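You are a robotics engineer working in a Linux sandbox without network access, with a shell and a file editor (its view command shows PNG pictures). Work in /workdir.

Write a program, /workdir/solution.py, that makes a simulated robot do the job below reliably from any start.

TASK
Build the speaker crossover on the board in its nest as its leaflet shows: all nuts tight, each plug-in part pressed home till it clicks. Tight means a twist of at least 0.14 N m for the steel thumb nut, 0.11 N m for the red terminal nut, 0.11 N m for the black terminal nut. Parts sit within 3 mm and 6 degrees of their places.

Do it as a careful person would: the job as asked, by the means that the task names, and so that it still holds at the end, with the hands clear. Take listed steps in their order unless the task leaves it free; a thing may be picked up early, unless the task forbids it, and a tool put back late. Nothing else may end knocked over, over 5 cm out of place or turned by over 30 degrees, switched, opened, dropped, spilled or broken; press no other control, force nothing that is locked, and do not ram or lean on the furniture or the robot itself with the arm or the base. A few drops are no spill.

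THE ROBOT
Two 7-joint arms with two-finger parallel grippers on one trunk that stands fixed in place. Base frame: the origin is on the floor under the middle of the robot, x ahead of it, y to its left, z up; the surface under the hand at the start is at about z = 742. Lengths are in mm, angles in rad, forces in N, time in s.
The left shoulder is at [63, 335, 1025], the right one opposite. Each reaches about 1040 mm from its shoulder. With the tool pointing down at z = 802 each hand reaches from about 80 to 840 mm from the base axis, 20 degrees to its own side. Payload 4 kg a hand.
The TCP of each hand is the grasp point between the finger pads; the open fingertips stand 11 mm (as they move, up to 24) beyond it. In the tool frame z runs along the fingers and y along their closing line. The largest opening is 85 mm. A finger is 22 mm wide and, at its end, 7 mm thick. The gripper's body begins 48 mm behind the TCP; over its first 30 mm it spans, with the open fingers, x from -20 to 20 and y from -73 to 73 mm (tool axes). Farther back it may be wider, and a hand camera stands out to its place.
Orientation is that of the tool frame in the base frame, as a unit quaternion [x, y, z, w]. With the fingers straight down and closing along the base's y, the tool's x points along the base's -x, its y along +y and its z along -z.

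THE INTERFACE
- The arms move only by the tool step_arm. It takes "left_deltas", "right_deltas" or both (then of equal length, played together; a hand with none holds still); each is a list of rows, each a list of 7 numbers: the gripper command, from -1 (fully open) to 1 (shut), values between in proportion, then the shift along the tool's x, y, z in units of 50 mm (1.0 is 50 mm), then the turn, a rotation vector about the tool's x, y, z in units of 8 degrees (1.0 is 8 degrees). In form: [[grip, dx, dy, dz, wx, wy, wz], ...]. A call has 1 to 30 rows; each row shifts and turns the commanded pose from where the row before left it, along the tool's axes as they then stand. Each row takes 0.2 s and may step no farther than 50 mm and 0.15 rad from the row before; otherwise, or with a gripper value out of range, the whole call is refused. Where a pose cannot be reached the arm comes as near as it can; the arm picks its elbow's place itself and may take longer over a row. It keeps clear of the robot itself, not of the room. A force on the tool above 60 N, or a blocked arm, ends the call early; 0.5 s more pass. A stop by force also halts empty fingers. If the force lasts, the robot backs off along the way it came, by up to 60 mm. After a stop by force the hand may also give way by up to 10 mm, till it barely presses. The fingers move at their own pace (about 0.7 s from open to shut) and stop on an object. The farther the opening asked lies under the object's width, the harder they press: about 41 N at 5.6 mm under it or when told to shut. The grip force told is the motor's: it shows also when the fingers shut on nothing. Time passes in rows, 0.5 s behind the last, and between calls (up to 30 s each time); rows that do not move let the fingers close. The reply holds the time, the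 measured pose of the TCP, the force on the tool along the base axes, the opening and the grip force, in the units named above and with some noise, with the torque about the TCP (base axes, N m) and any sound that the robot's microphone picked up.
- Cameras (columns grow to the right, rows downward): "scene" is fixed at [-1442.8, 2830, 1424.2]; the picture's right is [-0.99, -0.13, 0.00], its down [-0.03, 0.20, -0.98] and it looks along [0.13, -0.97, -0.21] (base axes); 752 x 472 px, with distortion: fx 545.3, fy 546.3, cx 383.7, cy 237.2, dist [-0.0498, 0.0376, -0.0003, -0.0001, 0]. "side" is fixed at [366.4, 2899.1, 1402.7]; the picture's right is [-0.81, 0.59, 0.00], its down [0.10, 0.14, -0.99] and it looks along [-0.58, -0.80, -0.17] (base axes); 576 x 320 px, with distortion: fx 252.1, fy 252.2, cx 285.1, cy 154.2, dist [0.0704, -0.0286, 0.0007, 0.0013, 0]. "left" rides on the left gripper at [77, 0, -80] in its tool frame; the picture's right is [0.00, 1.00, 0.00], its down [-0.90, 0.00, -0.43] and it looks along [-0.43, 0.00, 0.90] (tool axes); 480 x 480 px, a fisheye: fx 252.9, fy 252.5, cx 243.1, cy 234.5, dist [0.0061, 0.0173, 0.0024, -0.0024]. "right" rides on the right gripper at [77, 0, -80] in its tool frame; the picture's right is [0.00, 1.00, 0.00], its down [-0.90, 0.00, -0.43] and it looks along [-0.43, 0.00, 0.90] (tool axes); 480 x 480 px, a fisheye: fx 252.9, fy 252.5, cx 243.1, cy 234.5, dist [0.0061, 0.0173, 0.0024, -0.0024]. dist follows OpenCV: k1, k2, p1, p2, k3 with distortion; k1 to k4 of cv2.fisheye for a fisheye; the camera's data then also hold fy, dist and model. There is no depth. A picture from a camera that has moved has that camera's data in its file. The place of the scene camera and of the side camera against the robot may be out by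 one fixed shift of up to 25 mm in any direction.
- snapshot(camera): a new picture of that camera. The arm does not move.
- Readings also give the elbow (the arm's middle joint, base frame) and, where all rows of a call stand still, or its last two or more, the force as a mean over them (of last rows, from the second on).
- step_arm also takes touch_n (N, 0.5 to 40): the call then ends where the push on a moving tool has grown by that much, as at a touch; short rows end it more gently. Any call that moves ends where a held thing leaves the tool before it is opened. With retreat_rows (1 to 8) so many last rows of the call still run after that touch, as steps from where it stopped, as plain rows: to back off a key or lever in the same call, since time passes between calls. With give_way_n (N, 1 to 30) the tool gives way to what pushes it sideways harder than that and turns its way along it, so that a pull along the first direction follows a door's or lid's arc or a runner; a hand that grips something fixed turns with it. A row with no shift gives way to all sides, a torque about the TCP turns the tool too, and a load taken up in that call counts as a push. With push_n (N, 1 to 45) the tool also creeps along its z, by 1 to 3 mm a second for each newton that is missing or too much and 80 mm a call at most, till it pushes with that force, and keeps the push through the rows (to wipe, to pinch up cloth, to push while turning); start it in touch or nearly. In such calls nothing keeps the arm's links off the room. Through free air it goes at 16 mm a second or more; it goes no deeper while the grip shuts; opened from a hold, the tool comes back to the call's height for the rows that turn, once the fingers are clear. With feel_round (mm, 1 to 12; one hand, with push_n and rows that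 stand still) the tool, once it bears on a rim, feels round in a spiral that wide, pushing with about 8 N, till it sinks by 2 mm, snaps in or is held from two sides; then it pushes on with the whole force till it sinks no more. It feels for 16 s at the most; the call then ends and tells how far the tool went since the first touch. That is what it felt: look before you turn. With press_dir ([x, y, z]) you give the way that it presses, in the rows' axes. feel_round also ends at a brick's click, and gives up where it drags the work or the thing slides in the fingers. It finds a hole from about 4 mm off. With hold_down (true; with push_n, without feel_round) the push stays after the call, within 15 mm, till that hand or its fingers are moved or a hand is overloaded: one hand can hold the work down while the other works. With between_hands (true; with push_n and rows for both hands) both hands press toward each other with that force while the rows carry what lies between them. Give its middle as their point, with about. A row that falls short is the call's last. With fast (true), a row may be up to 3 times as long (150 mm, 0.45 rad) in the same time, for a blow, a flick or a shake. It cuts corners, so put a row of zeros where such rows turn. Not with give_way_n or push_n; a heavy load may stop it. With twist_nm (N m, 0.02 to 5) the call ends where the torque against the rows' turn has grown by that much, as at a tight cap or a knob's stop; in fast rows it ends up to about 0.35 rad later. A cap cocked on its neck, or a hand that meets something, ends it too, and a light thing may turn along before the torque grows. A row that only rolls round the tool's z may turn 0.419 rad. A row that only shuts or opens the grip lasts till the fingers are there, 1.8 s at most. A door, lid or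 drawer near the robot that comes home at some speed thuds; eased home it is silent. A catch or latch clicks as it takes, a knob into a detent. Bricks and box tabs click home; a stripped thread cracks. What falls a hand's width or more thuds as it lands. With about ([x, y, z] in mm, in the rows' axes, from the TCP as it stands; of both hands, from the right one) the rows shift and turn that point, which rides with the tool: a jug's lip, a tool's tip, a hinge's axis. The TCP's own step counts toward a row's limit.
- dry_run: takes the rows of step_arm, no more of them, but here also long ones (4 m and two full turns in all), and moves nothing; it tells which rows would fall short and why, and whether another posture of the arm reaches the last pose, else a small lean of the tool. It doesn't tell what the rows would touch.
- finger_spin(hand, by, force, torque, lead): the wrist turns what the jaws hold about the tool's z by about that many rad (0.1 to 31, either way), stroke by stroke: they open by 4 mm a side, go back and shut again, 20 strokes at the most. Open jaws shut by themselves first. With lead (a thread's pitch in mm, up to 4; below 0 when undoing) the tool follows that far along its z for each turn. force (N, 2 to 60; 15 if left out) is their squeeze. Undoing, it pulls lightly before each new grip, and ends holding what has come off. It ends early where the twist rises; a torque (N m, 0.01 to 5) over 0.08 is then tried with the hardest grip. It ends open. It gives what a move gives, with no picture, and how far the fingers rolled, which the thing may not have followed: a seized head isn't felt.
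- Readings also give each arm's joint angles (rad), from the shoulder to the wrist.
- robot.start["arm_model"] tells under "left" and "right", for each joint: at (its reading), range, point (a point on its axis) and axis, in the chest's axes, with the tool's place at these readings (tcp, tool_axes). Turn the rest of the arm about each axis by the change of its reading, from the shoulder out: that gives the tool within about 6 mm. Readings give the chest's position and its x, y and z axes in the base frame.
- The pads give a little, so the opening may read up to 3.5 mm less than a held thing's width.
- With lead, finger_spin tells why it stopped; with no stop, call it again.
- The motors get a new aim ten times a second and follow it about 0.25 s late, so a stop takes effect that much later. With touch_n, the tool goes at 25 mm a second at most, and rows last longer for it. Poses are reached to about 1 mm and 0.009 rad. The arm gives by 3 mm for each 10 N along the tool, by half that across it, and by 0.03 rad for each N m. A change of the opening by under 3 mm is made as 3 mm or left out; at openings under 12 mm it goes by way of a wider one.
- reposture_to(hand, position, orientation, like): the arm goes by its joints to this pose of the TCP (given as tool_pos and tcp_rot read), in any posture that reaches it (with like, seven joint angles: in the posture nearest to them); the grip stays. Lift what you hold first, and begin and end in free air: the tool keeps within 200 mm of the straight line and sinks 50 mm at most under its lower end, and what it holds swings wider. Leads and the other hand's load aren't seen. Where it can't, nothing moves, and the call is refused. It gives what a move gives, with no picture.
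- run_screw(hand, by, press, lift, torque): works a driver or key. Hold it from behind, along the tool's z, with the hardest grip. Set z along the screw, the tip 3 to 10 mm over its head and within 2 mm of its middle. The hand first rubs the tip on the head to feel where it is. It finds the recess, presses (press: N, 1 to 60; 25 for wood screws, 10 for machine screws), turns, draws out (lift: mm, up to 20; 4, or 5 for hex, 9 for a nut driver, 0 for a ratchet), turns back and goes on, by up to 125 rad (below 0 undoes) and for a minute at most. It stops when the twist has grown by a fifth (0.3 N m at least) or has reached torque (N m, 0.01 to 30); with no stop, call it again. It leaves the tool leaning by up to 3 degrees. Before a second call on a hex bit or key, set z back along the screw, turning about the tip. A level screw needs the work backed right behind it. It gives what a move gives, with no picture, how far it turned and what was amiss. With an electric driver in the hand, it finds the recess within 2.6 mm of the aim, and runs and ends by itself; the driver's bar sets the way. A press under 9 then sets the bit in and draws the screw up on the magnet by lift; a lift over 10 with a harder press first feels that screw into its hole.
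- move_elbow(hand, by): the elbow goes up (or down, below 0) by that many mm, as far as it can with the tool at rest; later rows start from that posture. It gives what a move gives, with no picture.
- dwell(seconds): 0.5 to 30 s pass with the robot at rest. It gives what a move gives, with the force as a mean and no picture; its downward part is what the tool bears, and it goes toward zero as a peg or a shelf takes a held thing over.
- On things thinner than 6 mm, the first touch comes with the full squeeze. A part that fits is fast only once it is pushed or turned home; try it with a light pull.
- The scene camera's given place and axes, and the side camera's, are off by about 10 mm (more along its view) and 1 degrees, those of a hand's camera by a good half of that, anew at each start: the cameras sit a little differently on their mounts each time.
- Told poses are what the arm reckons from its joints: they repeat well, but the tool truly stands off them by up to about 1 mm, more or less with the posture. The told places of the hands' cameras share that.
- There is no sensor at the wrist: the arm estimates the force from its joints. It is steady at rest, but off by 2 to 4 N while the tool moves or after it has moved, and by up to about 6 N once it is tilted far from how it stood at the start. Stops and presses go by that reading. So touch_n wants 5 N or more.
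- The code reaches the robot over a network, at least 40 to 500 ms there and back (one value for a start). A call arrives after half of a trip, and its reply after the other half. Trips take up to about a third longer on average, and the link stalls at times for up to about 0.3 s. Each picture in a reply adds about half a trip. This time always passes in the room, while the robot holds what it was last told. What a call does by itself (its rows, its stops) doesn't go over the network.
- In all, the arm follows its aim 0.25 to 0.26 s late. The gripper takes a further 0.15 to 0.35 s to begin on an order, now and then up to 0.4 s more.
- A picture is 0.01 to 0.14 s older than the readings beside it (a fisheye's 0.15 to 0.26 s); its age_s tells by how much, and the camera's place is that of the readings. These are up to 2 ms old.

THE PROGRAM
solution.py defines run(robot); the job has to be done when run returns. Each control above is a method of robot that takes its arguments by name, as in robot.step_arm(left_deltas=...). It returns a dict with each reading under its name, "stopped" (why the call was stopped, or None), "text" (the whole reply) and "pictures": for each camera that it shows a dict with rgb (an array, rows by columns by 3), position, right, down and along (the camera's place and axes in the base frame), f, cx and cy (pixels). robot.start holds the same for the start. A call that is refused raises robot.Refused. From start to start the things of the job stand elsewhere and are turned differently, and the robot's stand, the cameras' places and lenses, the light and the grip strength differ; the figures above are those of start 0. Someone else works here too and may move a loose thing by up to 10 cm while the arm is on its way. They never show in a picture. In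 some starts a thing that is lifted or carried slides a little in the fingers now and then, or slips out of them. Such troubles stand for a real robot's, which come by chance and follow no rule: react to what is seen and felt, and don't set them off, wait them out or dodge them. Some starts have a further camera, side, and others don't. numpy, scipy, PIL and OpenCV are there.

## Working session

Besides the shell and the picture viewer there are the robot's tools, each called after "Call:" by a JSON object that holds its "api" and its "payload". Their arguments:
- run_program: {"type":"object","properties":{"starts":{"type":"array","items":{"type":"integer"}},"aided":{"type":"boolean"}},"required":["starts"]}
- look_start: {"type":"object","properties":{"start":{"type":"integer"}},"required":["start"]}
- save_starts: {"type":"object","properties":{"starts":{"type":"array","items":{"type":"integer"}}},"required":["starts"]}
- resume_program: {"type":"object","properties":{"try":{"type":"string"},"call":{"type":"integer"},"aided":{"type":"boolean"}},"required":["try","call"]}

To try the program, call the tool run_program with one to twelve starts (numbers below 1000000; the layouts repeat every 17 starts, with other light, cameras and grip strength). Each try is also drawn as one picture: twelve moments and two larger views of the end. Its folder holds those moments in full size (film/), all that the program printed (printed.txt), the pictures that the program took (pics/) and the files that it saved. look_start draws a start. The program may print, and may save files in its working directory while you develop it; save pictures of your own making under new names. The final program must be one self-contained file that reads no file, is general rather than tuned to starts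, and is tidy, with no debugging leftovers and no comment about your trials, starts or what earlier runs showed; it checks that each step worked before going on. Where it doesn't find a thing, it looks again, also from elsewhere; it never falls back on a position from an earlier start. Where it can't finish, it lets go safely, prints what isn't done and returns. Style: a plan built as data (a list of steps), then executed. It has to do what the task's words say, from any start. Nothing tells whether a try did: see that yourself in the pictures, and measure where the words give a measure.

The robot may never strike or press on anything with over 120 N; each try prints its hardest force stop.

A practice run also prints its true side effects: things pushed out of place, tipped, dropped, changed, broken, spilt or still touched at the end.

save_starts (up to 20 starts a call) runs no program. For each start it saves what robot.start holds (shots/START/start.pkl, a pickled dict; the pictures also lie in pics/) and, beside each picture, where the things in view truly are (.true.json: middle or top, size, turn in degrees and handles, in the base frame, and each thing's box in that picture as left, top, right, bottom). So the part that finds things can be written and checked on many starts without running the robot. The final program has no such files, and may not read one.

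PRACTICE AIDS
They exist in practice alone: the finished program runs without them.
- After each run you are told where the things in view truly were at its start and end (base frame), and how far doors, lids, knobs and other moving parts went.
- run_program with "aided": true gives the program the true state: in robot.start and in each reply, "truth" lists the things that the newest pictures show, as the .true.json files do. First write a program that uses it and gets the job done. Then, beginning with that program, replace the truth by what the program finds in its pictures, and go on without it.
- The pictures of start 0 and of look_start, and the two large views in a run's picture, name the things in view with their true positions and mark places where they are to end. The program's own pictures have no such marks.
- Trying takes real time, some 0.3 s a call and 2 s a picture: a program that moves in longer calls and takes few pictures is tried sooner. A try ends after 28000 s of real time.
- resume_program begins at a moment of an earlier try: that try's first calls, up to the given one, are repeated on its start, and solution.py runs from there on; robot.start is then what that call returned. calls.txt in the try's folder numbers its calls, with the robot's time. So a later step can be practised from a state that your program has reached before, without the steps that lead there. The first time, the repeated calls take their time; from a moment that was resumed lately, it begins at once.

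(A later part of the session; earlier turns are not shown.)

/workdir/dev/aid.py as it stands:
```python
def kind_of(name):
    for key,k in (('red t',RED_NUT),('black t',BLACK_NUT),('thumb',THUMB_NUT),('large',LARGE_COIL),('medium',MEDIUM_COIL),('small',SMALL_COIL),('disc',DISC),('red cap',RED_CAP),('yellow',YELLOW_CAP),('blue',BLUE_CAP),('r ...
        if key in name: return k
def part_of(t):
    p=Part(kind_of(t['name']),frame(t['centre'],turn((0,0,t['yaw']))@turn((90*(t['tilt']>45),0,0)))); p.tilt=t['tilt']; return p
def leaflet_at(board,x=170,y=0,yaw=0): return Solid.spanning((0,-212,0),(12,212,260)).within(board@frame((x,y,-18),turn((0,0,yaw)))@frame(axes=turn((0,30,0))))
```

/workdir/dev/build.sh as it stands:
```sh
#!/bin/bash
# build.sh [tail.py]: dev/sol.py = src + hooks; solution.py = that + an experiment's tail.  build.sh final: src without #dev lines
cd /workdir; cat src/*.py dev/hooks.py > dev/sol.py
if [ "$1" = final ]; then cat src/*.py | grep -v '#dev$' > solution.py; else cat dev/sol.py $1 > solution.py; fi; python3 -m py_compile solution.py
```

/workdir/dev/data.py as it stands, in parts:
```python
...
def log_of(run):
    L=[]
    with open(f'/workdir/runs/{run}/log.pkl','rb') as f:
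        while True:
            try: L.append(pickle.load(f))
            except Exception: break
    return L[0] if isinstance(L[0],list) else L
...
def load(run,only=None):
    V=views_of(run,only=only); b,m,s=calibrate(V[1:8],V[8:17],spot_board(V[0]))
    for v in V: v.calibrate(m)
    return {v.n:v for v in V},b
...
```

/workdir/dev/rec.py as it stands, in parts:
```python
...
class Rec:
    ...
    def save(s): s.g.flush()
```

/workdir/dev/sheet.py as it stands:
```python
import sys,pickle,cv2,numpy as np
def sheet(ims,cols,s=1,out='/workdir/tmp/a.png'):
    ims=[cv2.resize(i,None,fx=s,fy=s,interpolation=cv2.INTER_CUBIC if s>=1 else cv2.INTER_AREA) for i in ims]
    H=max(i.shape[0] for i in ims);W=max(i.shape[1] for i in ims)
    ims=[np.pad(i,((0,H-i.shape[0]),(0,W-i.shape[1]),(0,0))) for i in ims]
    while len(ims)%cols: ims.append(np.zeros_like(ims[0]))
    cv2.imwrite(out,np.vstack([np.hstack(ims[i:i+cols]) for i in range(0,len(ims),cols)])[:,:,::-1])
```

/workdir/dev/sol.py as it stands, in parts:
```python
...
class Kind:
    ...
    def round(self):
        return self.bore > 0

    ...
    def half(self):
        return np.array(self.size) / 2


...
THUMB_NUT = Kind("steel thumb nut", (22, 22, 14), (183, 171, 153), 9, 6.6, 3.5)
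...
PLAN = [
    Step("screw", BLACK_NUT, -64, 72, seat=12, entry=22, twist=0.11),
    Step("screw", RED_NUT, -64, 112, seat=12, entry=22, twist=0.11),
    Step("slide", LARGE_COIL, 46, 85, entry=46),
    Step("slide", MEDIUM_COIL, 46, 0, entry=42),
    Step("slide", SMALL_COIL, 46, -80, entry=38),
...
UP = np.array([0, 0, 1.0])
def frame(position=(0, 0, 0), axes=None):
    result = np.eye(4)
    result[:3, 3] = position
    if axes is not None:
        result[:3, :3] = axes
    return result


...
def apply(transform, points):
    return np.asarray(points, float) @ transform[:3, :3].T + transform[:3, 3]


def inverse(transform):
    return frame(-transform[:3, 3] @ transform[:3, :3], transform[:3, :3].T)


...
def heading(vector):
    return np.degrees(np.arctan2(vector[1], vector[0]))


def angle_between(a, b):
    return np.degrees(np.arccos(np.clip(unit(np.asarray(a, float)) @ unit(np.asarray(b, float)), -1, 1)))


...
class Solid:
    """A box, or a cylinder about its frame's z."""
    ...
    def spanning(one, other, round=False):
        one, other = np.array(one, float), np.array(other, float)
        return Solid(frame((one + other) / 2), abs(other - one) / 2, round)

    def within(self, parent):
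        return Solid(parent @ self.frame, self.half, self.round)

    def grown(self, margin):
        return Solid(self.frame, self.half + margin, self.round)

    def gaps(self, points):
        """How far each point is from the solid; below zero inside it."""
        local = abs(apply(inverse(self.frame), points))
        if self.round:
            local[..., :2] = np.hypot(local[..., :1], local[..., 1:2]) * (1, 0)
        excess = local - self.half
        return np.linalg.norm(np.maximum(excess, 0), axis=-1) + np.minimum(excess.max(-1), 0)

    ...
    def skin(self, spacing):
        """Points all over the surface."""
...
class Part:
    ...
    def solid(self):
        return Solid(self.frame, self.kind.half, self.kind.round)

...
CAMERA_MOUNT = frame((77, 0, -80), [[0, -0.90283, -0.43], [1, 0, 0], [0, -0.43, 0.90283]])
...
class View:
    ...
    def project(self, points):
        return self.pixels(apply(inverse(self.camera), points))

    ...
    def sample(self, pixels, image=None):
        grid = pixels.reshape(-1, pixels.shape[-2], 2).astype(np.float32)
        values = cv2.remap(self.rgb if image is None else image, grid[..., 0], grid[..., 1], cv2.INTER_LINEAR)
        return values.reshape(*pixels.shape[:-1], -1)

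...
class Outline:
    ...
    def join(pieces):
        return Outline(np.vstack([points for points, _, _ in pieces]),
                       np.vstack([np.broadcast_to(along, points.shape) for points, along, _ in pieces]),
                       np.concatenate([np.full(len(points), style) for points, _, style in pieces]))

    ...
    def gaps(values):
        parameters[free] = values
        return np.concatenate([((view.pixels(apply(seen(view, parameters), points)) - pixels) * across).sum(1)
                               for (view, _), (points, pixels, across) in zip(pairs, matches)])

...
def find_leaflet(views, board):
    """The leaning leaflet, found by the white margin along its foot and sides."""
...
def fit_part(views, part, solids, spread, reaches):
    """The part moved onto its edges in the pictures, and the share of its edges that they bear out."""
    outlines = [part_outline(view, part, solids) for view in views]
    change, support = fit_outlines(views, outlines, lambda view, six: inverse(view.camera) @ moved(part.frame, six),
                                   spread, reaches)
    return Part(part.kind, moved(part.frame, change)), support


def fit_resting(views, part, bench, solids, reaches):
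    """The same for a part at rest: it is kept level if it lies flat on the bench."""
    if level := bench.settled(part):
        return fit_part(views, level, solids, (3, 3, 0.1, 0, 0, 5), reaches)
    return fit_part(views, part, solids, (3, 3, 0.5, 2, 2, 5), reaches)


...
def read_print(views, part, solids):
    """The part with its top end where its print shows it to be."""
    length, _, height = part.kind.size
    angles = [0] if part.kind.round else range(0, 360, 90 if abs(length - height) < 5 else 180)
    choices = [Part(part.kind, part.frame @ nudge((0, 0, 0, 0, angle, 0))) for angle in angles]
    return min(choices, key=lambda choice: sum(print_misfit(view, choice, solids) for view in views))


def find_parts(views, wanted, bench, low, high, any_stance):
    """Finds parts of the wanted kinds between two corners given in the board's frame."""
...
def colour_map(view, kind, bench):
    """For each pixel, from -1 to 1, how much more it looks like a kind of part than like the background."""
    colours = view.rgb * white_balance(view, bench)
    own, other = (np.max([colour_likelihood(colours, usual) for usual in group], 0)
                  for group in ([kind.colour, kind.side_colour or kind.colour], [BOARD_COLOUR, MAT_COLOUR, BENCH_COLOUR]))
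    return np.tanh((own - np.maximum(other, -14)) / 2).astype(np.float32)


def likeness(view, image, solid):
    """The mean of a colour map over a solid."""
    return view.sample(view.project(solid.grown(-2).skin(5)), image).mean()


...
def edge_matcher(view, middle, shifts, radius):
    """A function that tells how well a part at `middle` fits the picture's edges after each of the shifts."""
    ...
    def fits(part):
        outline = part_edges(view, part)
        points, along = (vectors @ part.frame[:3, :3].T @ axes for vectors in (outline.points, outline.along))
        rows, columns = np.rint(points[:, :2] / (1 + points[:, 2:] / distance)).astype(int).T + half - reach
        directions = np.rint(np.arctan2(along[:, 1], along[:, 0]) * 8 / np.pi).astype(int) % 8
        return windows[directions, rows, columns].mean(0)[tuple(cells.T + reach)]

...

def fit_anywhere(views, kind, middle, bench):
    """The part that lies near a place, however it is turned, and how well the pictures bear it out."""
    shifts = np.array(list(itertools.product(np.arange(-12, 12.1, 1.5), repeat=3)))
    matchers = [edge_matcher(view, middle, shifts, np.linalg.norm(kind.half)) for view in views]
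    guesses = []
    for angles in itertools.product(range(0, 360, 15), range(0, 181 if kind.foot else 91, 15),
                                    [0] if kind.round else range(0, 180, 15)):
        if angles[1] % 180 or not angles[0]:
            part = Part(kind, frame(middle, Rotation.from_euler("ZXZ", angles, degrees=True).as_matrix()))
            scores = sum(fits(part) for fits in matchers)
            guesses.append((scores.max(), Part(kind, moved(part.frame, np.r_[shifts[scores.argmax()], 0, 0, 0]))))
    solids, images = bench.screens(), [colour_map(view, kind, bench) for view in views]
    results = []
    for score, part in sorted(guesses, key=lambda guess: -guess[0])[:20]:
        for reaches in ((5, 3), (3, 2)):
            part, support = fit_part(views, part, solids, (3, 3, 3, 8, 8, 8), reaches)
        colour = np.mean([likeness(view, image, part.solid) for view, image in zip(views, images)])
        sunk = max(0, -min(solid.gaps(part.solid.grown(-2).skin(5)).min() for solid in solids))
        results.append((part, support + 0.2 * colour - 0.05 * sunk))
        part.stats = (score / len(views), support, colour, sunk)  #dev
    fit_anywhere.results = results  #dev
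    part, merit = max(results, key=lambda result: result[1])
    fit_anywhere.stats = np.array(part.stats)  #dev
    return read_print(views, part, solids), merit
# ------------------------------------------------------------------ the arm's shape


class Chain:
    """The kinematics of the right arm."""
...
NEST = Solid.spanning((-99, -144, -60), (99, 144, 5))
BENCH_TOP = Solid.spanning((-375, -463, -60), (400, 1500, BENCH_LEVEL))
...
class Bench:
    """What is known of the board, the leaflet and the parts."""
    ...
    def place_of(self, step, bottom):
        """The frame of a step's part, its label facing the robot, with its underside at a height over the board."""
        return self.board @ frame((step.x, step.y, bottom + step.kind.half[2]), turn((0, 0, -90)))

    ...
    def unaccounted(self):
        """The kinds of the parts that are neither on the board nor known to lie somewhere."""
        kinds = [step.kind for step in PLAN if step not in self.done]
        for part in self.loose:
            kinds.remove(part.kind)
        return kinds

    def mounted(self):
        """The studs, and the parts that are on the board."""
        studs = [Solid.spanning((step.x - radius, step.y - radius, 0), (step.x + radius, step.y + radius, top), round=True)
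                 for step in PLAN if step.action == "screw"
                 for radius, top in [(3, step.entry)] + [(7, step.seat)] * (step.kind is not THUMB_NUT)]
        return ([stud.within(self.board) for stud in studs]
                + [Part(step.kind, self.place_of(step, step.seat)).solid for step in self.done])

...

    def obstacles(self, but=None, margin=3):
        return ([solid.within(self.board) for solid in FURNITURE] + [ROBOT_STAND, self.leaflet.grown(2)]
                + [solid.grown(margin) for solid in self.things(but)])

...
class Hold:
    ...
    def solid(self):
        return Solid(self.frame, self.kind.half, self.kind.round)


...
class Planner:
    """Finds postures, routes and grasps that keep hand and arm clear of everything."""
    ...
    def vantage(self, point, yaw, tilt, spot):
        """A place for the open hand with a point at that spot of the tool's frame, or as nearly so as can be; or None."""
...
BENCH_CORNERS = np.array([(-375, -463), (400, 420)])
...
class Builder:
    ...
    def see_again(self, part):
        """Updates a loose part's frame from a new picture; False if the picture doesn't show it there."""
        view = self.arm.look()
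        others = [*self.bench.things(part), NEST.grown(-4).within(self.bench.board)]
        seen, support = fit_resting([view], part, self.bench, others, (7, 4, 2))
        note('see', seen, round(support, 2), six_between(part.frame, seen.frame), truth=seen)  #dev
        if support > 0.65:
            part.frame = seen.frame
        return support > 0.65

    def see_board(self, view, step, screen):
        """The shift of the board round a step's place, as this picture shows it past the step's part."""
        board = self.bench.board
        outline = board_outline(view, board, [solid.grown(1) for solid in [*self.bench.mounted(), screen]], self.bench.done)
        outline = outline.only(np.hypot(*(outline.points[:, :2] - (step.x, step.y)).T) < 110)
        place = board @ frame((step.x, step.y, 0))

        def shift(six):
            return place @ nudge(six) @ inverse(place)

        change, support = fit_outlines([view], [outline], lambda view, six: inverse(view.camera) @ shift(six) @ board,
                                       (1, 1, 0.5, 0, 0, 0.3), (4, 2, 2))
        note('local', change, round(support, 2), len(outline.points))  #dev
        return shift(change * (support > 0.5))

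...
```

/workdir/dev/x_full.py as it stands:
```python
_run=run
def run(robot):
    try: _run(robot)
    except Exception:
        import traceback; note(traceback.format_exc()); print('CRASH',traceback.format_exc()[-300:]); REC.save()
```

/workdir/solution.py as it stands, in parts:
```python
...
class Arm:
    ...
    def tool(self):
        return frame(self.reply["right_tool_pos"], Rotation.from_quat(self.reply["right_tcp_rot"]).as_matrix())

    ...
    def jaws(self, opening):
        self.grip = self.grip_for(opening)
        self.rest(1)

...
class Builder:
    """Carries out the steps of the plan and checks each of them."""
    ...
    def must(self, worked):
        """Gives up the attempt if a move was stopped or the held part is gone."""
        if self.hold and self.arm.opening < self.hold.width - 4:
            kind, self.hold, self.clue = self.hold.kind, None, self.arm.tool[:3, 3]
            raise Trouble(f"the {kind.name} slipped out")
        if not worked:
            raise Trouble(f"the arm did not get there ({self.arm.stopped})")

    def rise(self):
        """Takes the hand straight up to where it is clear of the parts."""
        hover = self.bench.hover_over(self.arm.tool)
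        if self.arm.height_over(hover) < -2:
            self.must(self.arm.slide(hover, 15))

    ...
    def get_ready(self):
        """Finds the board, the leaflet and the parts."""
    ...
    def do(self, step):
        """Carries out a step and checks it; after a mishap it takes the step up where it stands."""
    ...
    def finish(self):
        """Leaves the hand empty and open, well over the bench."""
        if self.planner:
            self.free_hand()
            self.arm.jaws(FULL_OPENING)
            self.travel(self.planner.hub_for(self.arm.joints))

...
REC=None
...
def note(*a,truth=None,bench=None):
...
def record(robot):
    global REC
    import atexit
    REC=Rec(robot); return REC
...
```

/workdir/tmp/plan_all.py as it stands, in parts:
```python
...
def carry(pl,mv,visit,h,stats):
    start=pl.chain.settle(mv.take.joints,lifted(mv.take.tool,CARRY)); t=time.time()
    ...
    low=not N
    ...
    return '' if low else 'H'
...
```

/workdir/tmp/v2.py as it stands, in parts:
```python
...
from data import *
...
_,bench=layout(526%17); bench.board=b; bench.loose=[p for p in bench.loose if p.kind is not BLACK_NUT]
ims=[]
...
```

```bash
cd /workdir; cat > dev/ed.py <<'E'
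def sub(path,a,b,n=1):
    s=open(path).read(); assert s.count(a)>=1,(path,a); assert n==0 or s.count(a)==n,(path,a,s.count(a)); open(path,'w').write(s.replace(a,b))
def between(path,a,b,new):
    s=open(path).read(); i=s.index(a); j=s.index(b,i) if b else len(s); open(path,'w').write(s[:i]+new+s[j:])
HEAD,VIEW,PARTS,STRAY,ARM,BENCH,JOB=['/workdir/src/'+n+'.py' for n in ('10_head','20_view','30_parts','35_stray','50_arm','55_bench','70_job')]
E
python3 - <<'E'
exec(open('dev/ed.py').read())
between(BENCH,'    def mounted(self):','    def obstacles(self','''    def parts(self, but=None):
        """The solids of the parts that are on the board or known to lie about."""
        return ([Part(step.kind, self.place_of(step, step.seat)).solid for step in self.done]
                + [part.solid for part in self.loose if part is not but])

    def things(self, but=None):
        """The same, and the studs and terminal posts."""
        studs = [Solid.spanning((step.x - radius, step.y - radius, 0), (step.x + radius, step.y + radius, top), round=True)
                 for step in PLAN if step.action == "screw"
                 for radius, top in [(3, step.entry)] + [(7, step.seat)] * (step.kind is not THUMB_NUT)]
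        return [stud.within(self.board) for stud in studs] + self.parts(but)

    def screens(self, but=None):
        """What may hide a part."""
        return [BENCH_TOP.within(self.board), NEST.grown(-4).within(self.board), self.leaflet, *self.parts(but)]

''')
sub(JOB,'[*self.bench.mounted(), screen]','[*self.bench.things(), screen]')
sub(JOB,'''        others = [*self.bench.things(part), NEST.grown(-4).within(self.bench.board)]
        seen, support = fit_resting([view], part, self.bench, others, (7, 4, 2))
''','''        seen, support = fit_resting([view], part, self.bench, self.bench.screens(part)[1:], (7, 4, 2))
''')
between(STRAY,'def fit_anywhere(',None,'''def fit_anywhere(views, kind, middle, bench):
    """The part that lies near a place, however it is turned, and how well the pictures bear it out."""
    solids, images = bench.screens(), [colour_map(view, kind, bench) for view in views]
    shifts = np.array(list(itertools.product(np.arange(-12, 12.1, 1.5), repeat=3)))
    promise = sum(view.sample(view.project(middle + shifts), cv2.GaussianBlur(image, (0, 0), 5))[:, 0]
                  for view, image in zip(views, images))
    promise = 0.15 * promise - np.any([solid.gaps(middle + shifts) < kind.half.min() - 3 for solid in solids], 0)
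    matchers = [edge_matcher(view, middle, shifts, np.linalg.norm(kind.half)) for view in views]
    guesses = []
    for angles in itertools.product(range(0, 360, 15), range(0, 181 if kind.foot else 91, 15),
                                    [0] if kind.round else range(0, 180, 15)):
        if angles[1] % 180 or not angles[0]:
            axes = Rotation.from_euler("ZXZ", angles, degrees=True).as_matrix()
            scores = promise + sum(fits(Part(kind, frame(middle, axes))) for fits in matchers)
            guesses.append((scores.max(), Part(kind, frame(middle + shifts[scores.argmax()], axes))))
    results = []
    for score, part in sorted(guesses, key=lambda guess: -guess[0])[:20]:
        for reaches in ((5, 3), (3, 2)):
            part, support = fit_part(views, part, solids[1:], (3, 3, 3, 8, 8, 8), reaches)
        colour = np.mean([likeness(view, image, part.solid) for view, image in zip(views, images)])
        sunk = max(0, -min(solid.gaps(part.solid.grown(-2).skin(5)).min() for solid in solids))
        results.append((part, support + 0.2 * colour - 0.05 * sunk))
        part.stats = (score / len(views), support, colour, sunk)  #dev
    fit_anywhere.results = results  #dev
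    part, merit = max(results, key=lambda result: result[1])
    fit_anywhere.stats = np.array(part.stats)  #dev
    return read_print(views, part, solids[1:]), merit
''')
E
dev/build.sh dev/x_full.py; python3 tmp/v2.py | cut -c1-130 | awk 'NR%1==0' | head -24
```

```text
[69, 72, 76, 80, 87, 98, 113, 118, 121, 125, 128, 131, 134, 137, 140, 143, 146, 149, 153, 156, 159, 162, 165]
[[ 507.82 -381.44  771.69]
 [ 507.82 -409.44  767.69]] [0.7  0.17] 1.205561637878418
<black terminal nut [ 508.7 -379.5  770.1] top=[-0.96 -0.19  0.2 ] x=-80 []> 0.8028094159534312 1.2479312419891357
    <black terminal nut [ 508.7 -379.5  770.1] top=[-0.96 -0.19  0.2 ] x=-80 [0.46 0.71 0.65 0.81]> 0.8
    <black terminal nut [ 509.6 -379.3  775. ] top=[-0.06  0.01  1.  ] x=4 [0.48 0.59 0.73 0.  ]> 0.74
    <black terminal nut [ 509.6 -379.4  773.9] top=[-0.05  0.02  1.  ] x=-105 [0.47 0.59 0.72 0.  ]> 0.73
    <black terminal nut [ 509.1 -379.3  773.9] top=[-0.04 -0.01  1.  ] x=11 [0.46 0.53 0.73 0.  ]> 0.68
    <black terminal nut [ 508.8 -379.8  768.7] top=[0.04 0.1  0.99] x=-177 [0.46 0.51 0.73 0.85]> 0.62
    <black terminal nut [ 507.3 -380.2  767.9] top=[0.22 0.13 0.97] x=146 [0.46 0.55 0.71 2.62]> 0.56
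    <black terminal nut [ 506.8 -380.1  766.8] top=[0.28 0.12 0.95] x=106 [0.48 0.58 0.7  3.93]> 0.53
[[ 506.82 -382.44  771.69]
 [ 646.89  -58.47  747.69]
 [ 614.9   -26.46  743.69]] [0.65 0.35 0.2 ] 6.6121838092803955
<black terminal nut [ 509.  -379.1  771.3] top=[-0.97 -0.17  0.14] x=-81 []> 0.8287233793403048 2.3786072731018066
    <black terminal nut [ 509.  -379.1  771.3] top=[-0.97 -0.17  0.14] x=-81 [0.43 0.72 0.54 0.  ]> 0.83
    <black terminal nut [ 509.1 -379.1  771.3] top=[-0.97 -0.19  0.15] x=-82 [0.39 0.69 0.54 0.  ]> 0.8
    <black terminal nut [ 508.8 -379.2  771.9] top=[-0.15  0.63 -0.76] x=-175 [0.37 0.53 0.53 0.2 ]> 0.63
    <black terminal nut [ 508.6 -377.6  765.8] top=[ 0.04 -0.24  0.97] x=2 [0.37 0.63 0.49 4.61]> 0.5
    <black terminal nut [ 508.5 -381.2  768. ] top=[0.05 0.56 0.83] x=167 [0.37 0.56 0.56 3.89]> 0.48
    <black terminal nut [ 508.9 -379.9  765.2] top=[0.01 0.11 0.99] x=133 [0.38 0.58 0.53 4.29]> 0.47
    <black terminal nut [ 508.7 -380.1  765. ] top=[0.03 0.13 0.99] x=178 [0.38 0.56 0.54 4.68]> 0.43
[[ 258.76 -707.39  751.69]
 [ 450.74 -783.43  755.69]] [0.74 0.16] 0.5920348167419434
```

```bash
cd /workdir; cat > dev/x_stress.py <<'E'
import random,traceback
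def sabotage(self):
    if self.hold and random.SystemRandom().random()<0.05:
        note('DROP',self.hold.kind.name,(self.arm.tool@self.hold.frame)[:3,3]); self.arm.jaws(self.hold.width+9); self.arm.jaws(0); self.must(True)
Builder.sabotage=sabotage
def run(robot):
    robot=record(robot); b=Builder(robot); failed=[]
    try:
        b.get_ready()
        for i,step in enumerate(PLAN):
            if any((PLAN[j].x,PLAN[j].y)==(step.x,step.y) for j in failed): continue
            note('STEP',i,step.kind.name)
            try: b.do(step)
            except Trouble as t:
                note('FAILED',i,t); print('FAILED',i,t); failed.append(i); b.hold=None; b.arm.jaws(40); b.rise()
                if len(failed)>2: break
        b.finish()
    except Exception:
        note(traceback.format_exc()); print('CRASH',traceback.format_exc()[-300:])
    print('failed',failed); REC.save()
E
dev/build.sh dev/x_stress.py; python3 -m pyflakes solution.py 2>/dev/null | head; cat tmp/plan_all.py | head -40
```

```text
import sys;sys.path.insert(0,'/workdir/dev')
from data import *
def carry(pl,mv,visit,h,stats):
    start=pl.chain.settle(mv.take.joints,lifted(mv.take.tool,CARRY)); t=time.time()
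    N=[]; sol.note=lambda *a: N.append(a); way=pl.carrying(start,visit,h,mv.hold)
    z=[(pl.chain.forward(j)[0]@mv.hold.frame)[2,3]-mv.hold.kind.half[2]-742 for j in way]
    low=not N
    stats.append((len(way),max(z),np.mean(z),low,time.time()-t,bool(mv.put),min(j[0] for j in way),np.abs(np.diff([start,*way],axis=0)).max(1).sum()))
    return '' if low else 'H'
def play(ch,bench,stats):
    pl=Planner(ch,bench); out=[]
    for step in PLAN:
        part=next((p for p in bench.loose if p.kind is step.kind),None); n=0; tag=''
        while part:
            mv=pl.next_move(part); n+=1
            if mv is None: out.append(f'X[{part.kind.name}{apply(inverse(bench.board),part.frame[:3,3]).round()}]'); bench.loose.remove(part); break
            bench.loose.remove(part)
            if not mv.put:
                v=pl.mounting(step,mv.hold)
                out.append(str(n)+tag+('!' if v is None else carry(pl,mv,v,step.entry-step.seat+15,stats))); break
            tag+=carry(pl,mv,mv.put,CARRY,stats).lower()
            part=Part(part.kind,mv.put.tool@mv.hold.frame); bench.loose.append(part)
            if n>6: out.append('loop'); break
        bench.done.append(step)
    return ' '.join(out)
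if __name__=='__main__':
    stats=[]
    for r in map(int,sys.argv[1:]):
        t0=time.time(); print(r,play(*layout(r),stats),round(time.time()-t0),flush=True)
    S=np.array(stats,float)
    for k in (0,1): print('put' if k else 'mount','pieces zmax zmean low cpu . j1 rad',S[S[:,5]==k].mean(0),S[S[:,5]==k].max(0),S[:,6].min())
```

```bash
cd /workdir; cat > tmp/v3.py <<'E'
import sys;sys.path.insert(0,'/workdir/dev')
from data import *
for run in sys.argv[1:]:
    V,b=load(run,only=[]); W=list(V.values())[8:17]; bench=Bench(b); bench.leaflet=find_leaflet(W,b); t=time.time()
    F=find_parts(W,bench.unaccounted(),bench,*BENCH_CORNERS,any_stance=False); print(run,len(F),min(p.stats[0] for p in F),time.time()-t)
    bench.loose=F; ch=Chain(log_of(run)[0][2]); pl=Planner(ch,bench); out=''
    for p in F:
        stops=[(p.frame[:3,3], yaw, -15, (-5, 0, 45)) for yaw in (45, 135, 225, 315)] + [(p.frame[:3,3], 180, 12, (40, 0, 60))]
        vs=[pl.vantage(*s) for s in stops]; eyes=[apply(v.tool,CAMERA_MOUNT[:3,3])-p.frame[:3,3] for v in vs if v]
        print(p.kind.name[:10].ljust(10),apply(inverse(b),p.frame[:3,3])[:2].round(),' '.join(f"{heading(e):5.0f}/{angle_between(e,UP):2.0f}/{np.linalg.norm(e):3.0f}" for e in eyes))
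E
python3 tmp/v3.py 012_start524
```

```text
012_start524 20 1.3565223112739184 12.962034940719604
steel thum [-59. 301.]  -135/48/149   -45/48/149    45/48/149   135/48/149     0/ 3/145
steel thum [-133.  400.]  -135/48/149   -45/48/149    45/48/149   135/48/149     0/ 3/145
red termin [  44. -200.]  -135/48/149   -45/48/149    45/48/149   135/48/149     0/ 3/145
clamp disc [ 18. 294.]  -135/48/149   -45/48/149    45/48/149   135/48/149     0/ 3/145
blue capac [ -75. -314.]  -135/48/149   -45/48/149    45/48/149   135/48/149     0/ 3/145
green LOW  [133. -33.]  -135/48/149   -45/33/149    45/33/149   135/48/149     0/ 3/145
clamp disc [-95. 206.]  -135/48/149   -45/48/149    45/48/149   135/48/149     0/ 3/145
yellow cap [-290. -174.]  -135/48/149   -45/48/149    45/48/149   135/33/149     0/ 3/145
steel thum [169. 336.]  -135/48/209   135/48/149  -135/48/209   135/48/149    -0/ 3/145
black term [  -4. -198.]  -135/48/149   -45/48/149    45/48/149   135/48/149     0/ 3/145
white resi [-115. -253.]  -135/48/149   -45/48/149    45/48/149   135/48/149     0/ 3/145
small coil [262. 326.]   135/63/209   135/63/209   135/63/209   135/63/209    -0/ 3/205
blue capac [-137.  -91.]  -135/48/149   -45/48/149    45/48/149   135/48/149     0/ 3/145
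large coil [-193.   92.]  -135/48/149   -45/48/149    45/48/149   135/48/149     0/18/145
pink fuse  [-143. -374.]    45/48/149   135/48/149    45/48/149   135/48/149     0/ 3/145
white resi [-237. -275.]  -135/48/149   -45/48/149    45/48/149   135/48/149     0/ 3/145
orange HIG [-219.    2.]  -135/48/149   -45/48/149    45/48/149   135/33/149     0/18/145
medium coi [ 17. 228.]  -135/48/149   -45/48/149    45/48/149   135/48/149     0/ 3/145
clamp disc [ 98. 204.]  -135/48/149   -45/48/149    45/48/149   135/48/149     0/ 3/145
red capaci [-193. -118.]  -135/48/149   -45/48/149    45/48/149   135/48/149     0/ 3/145
```

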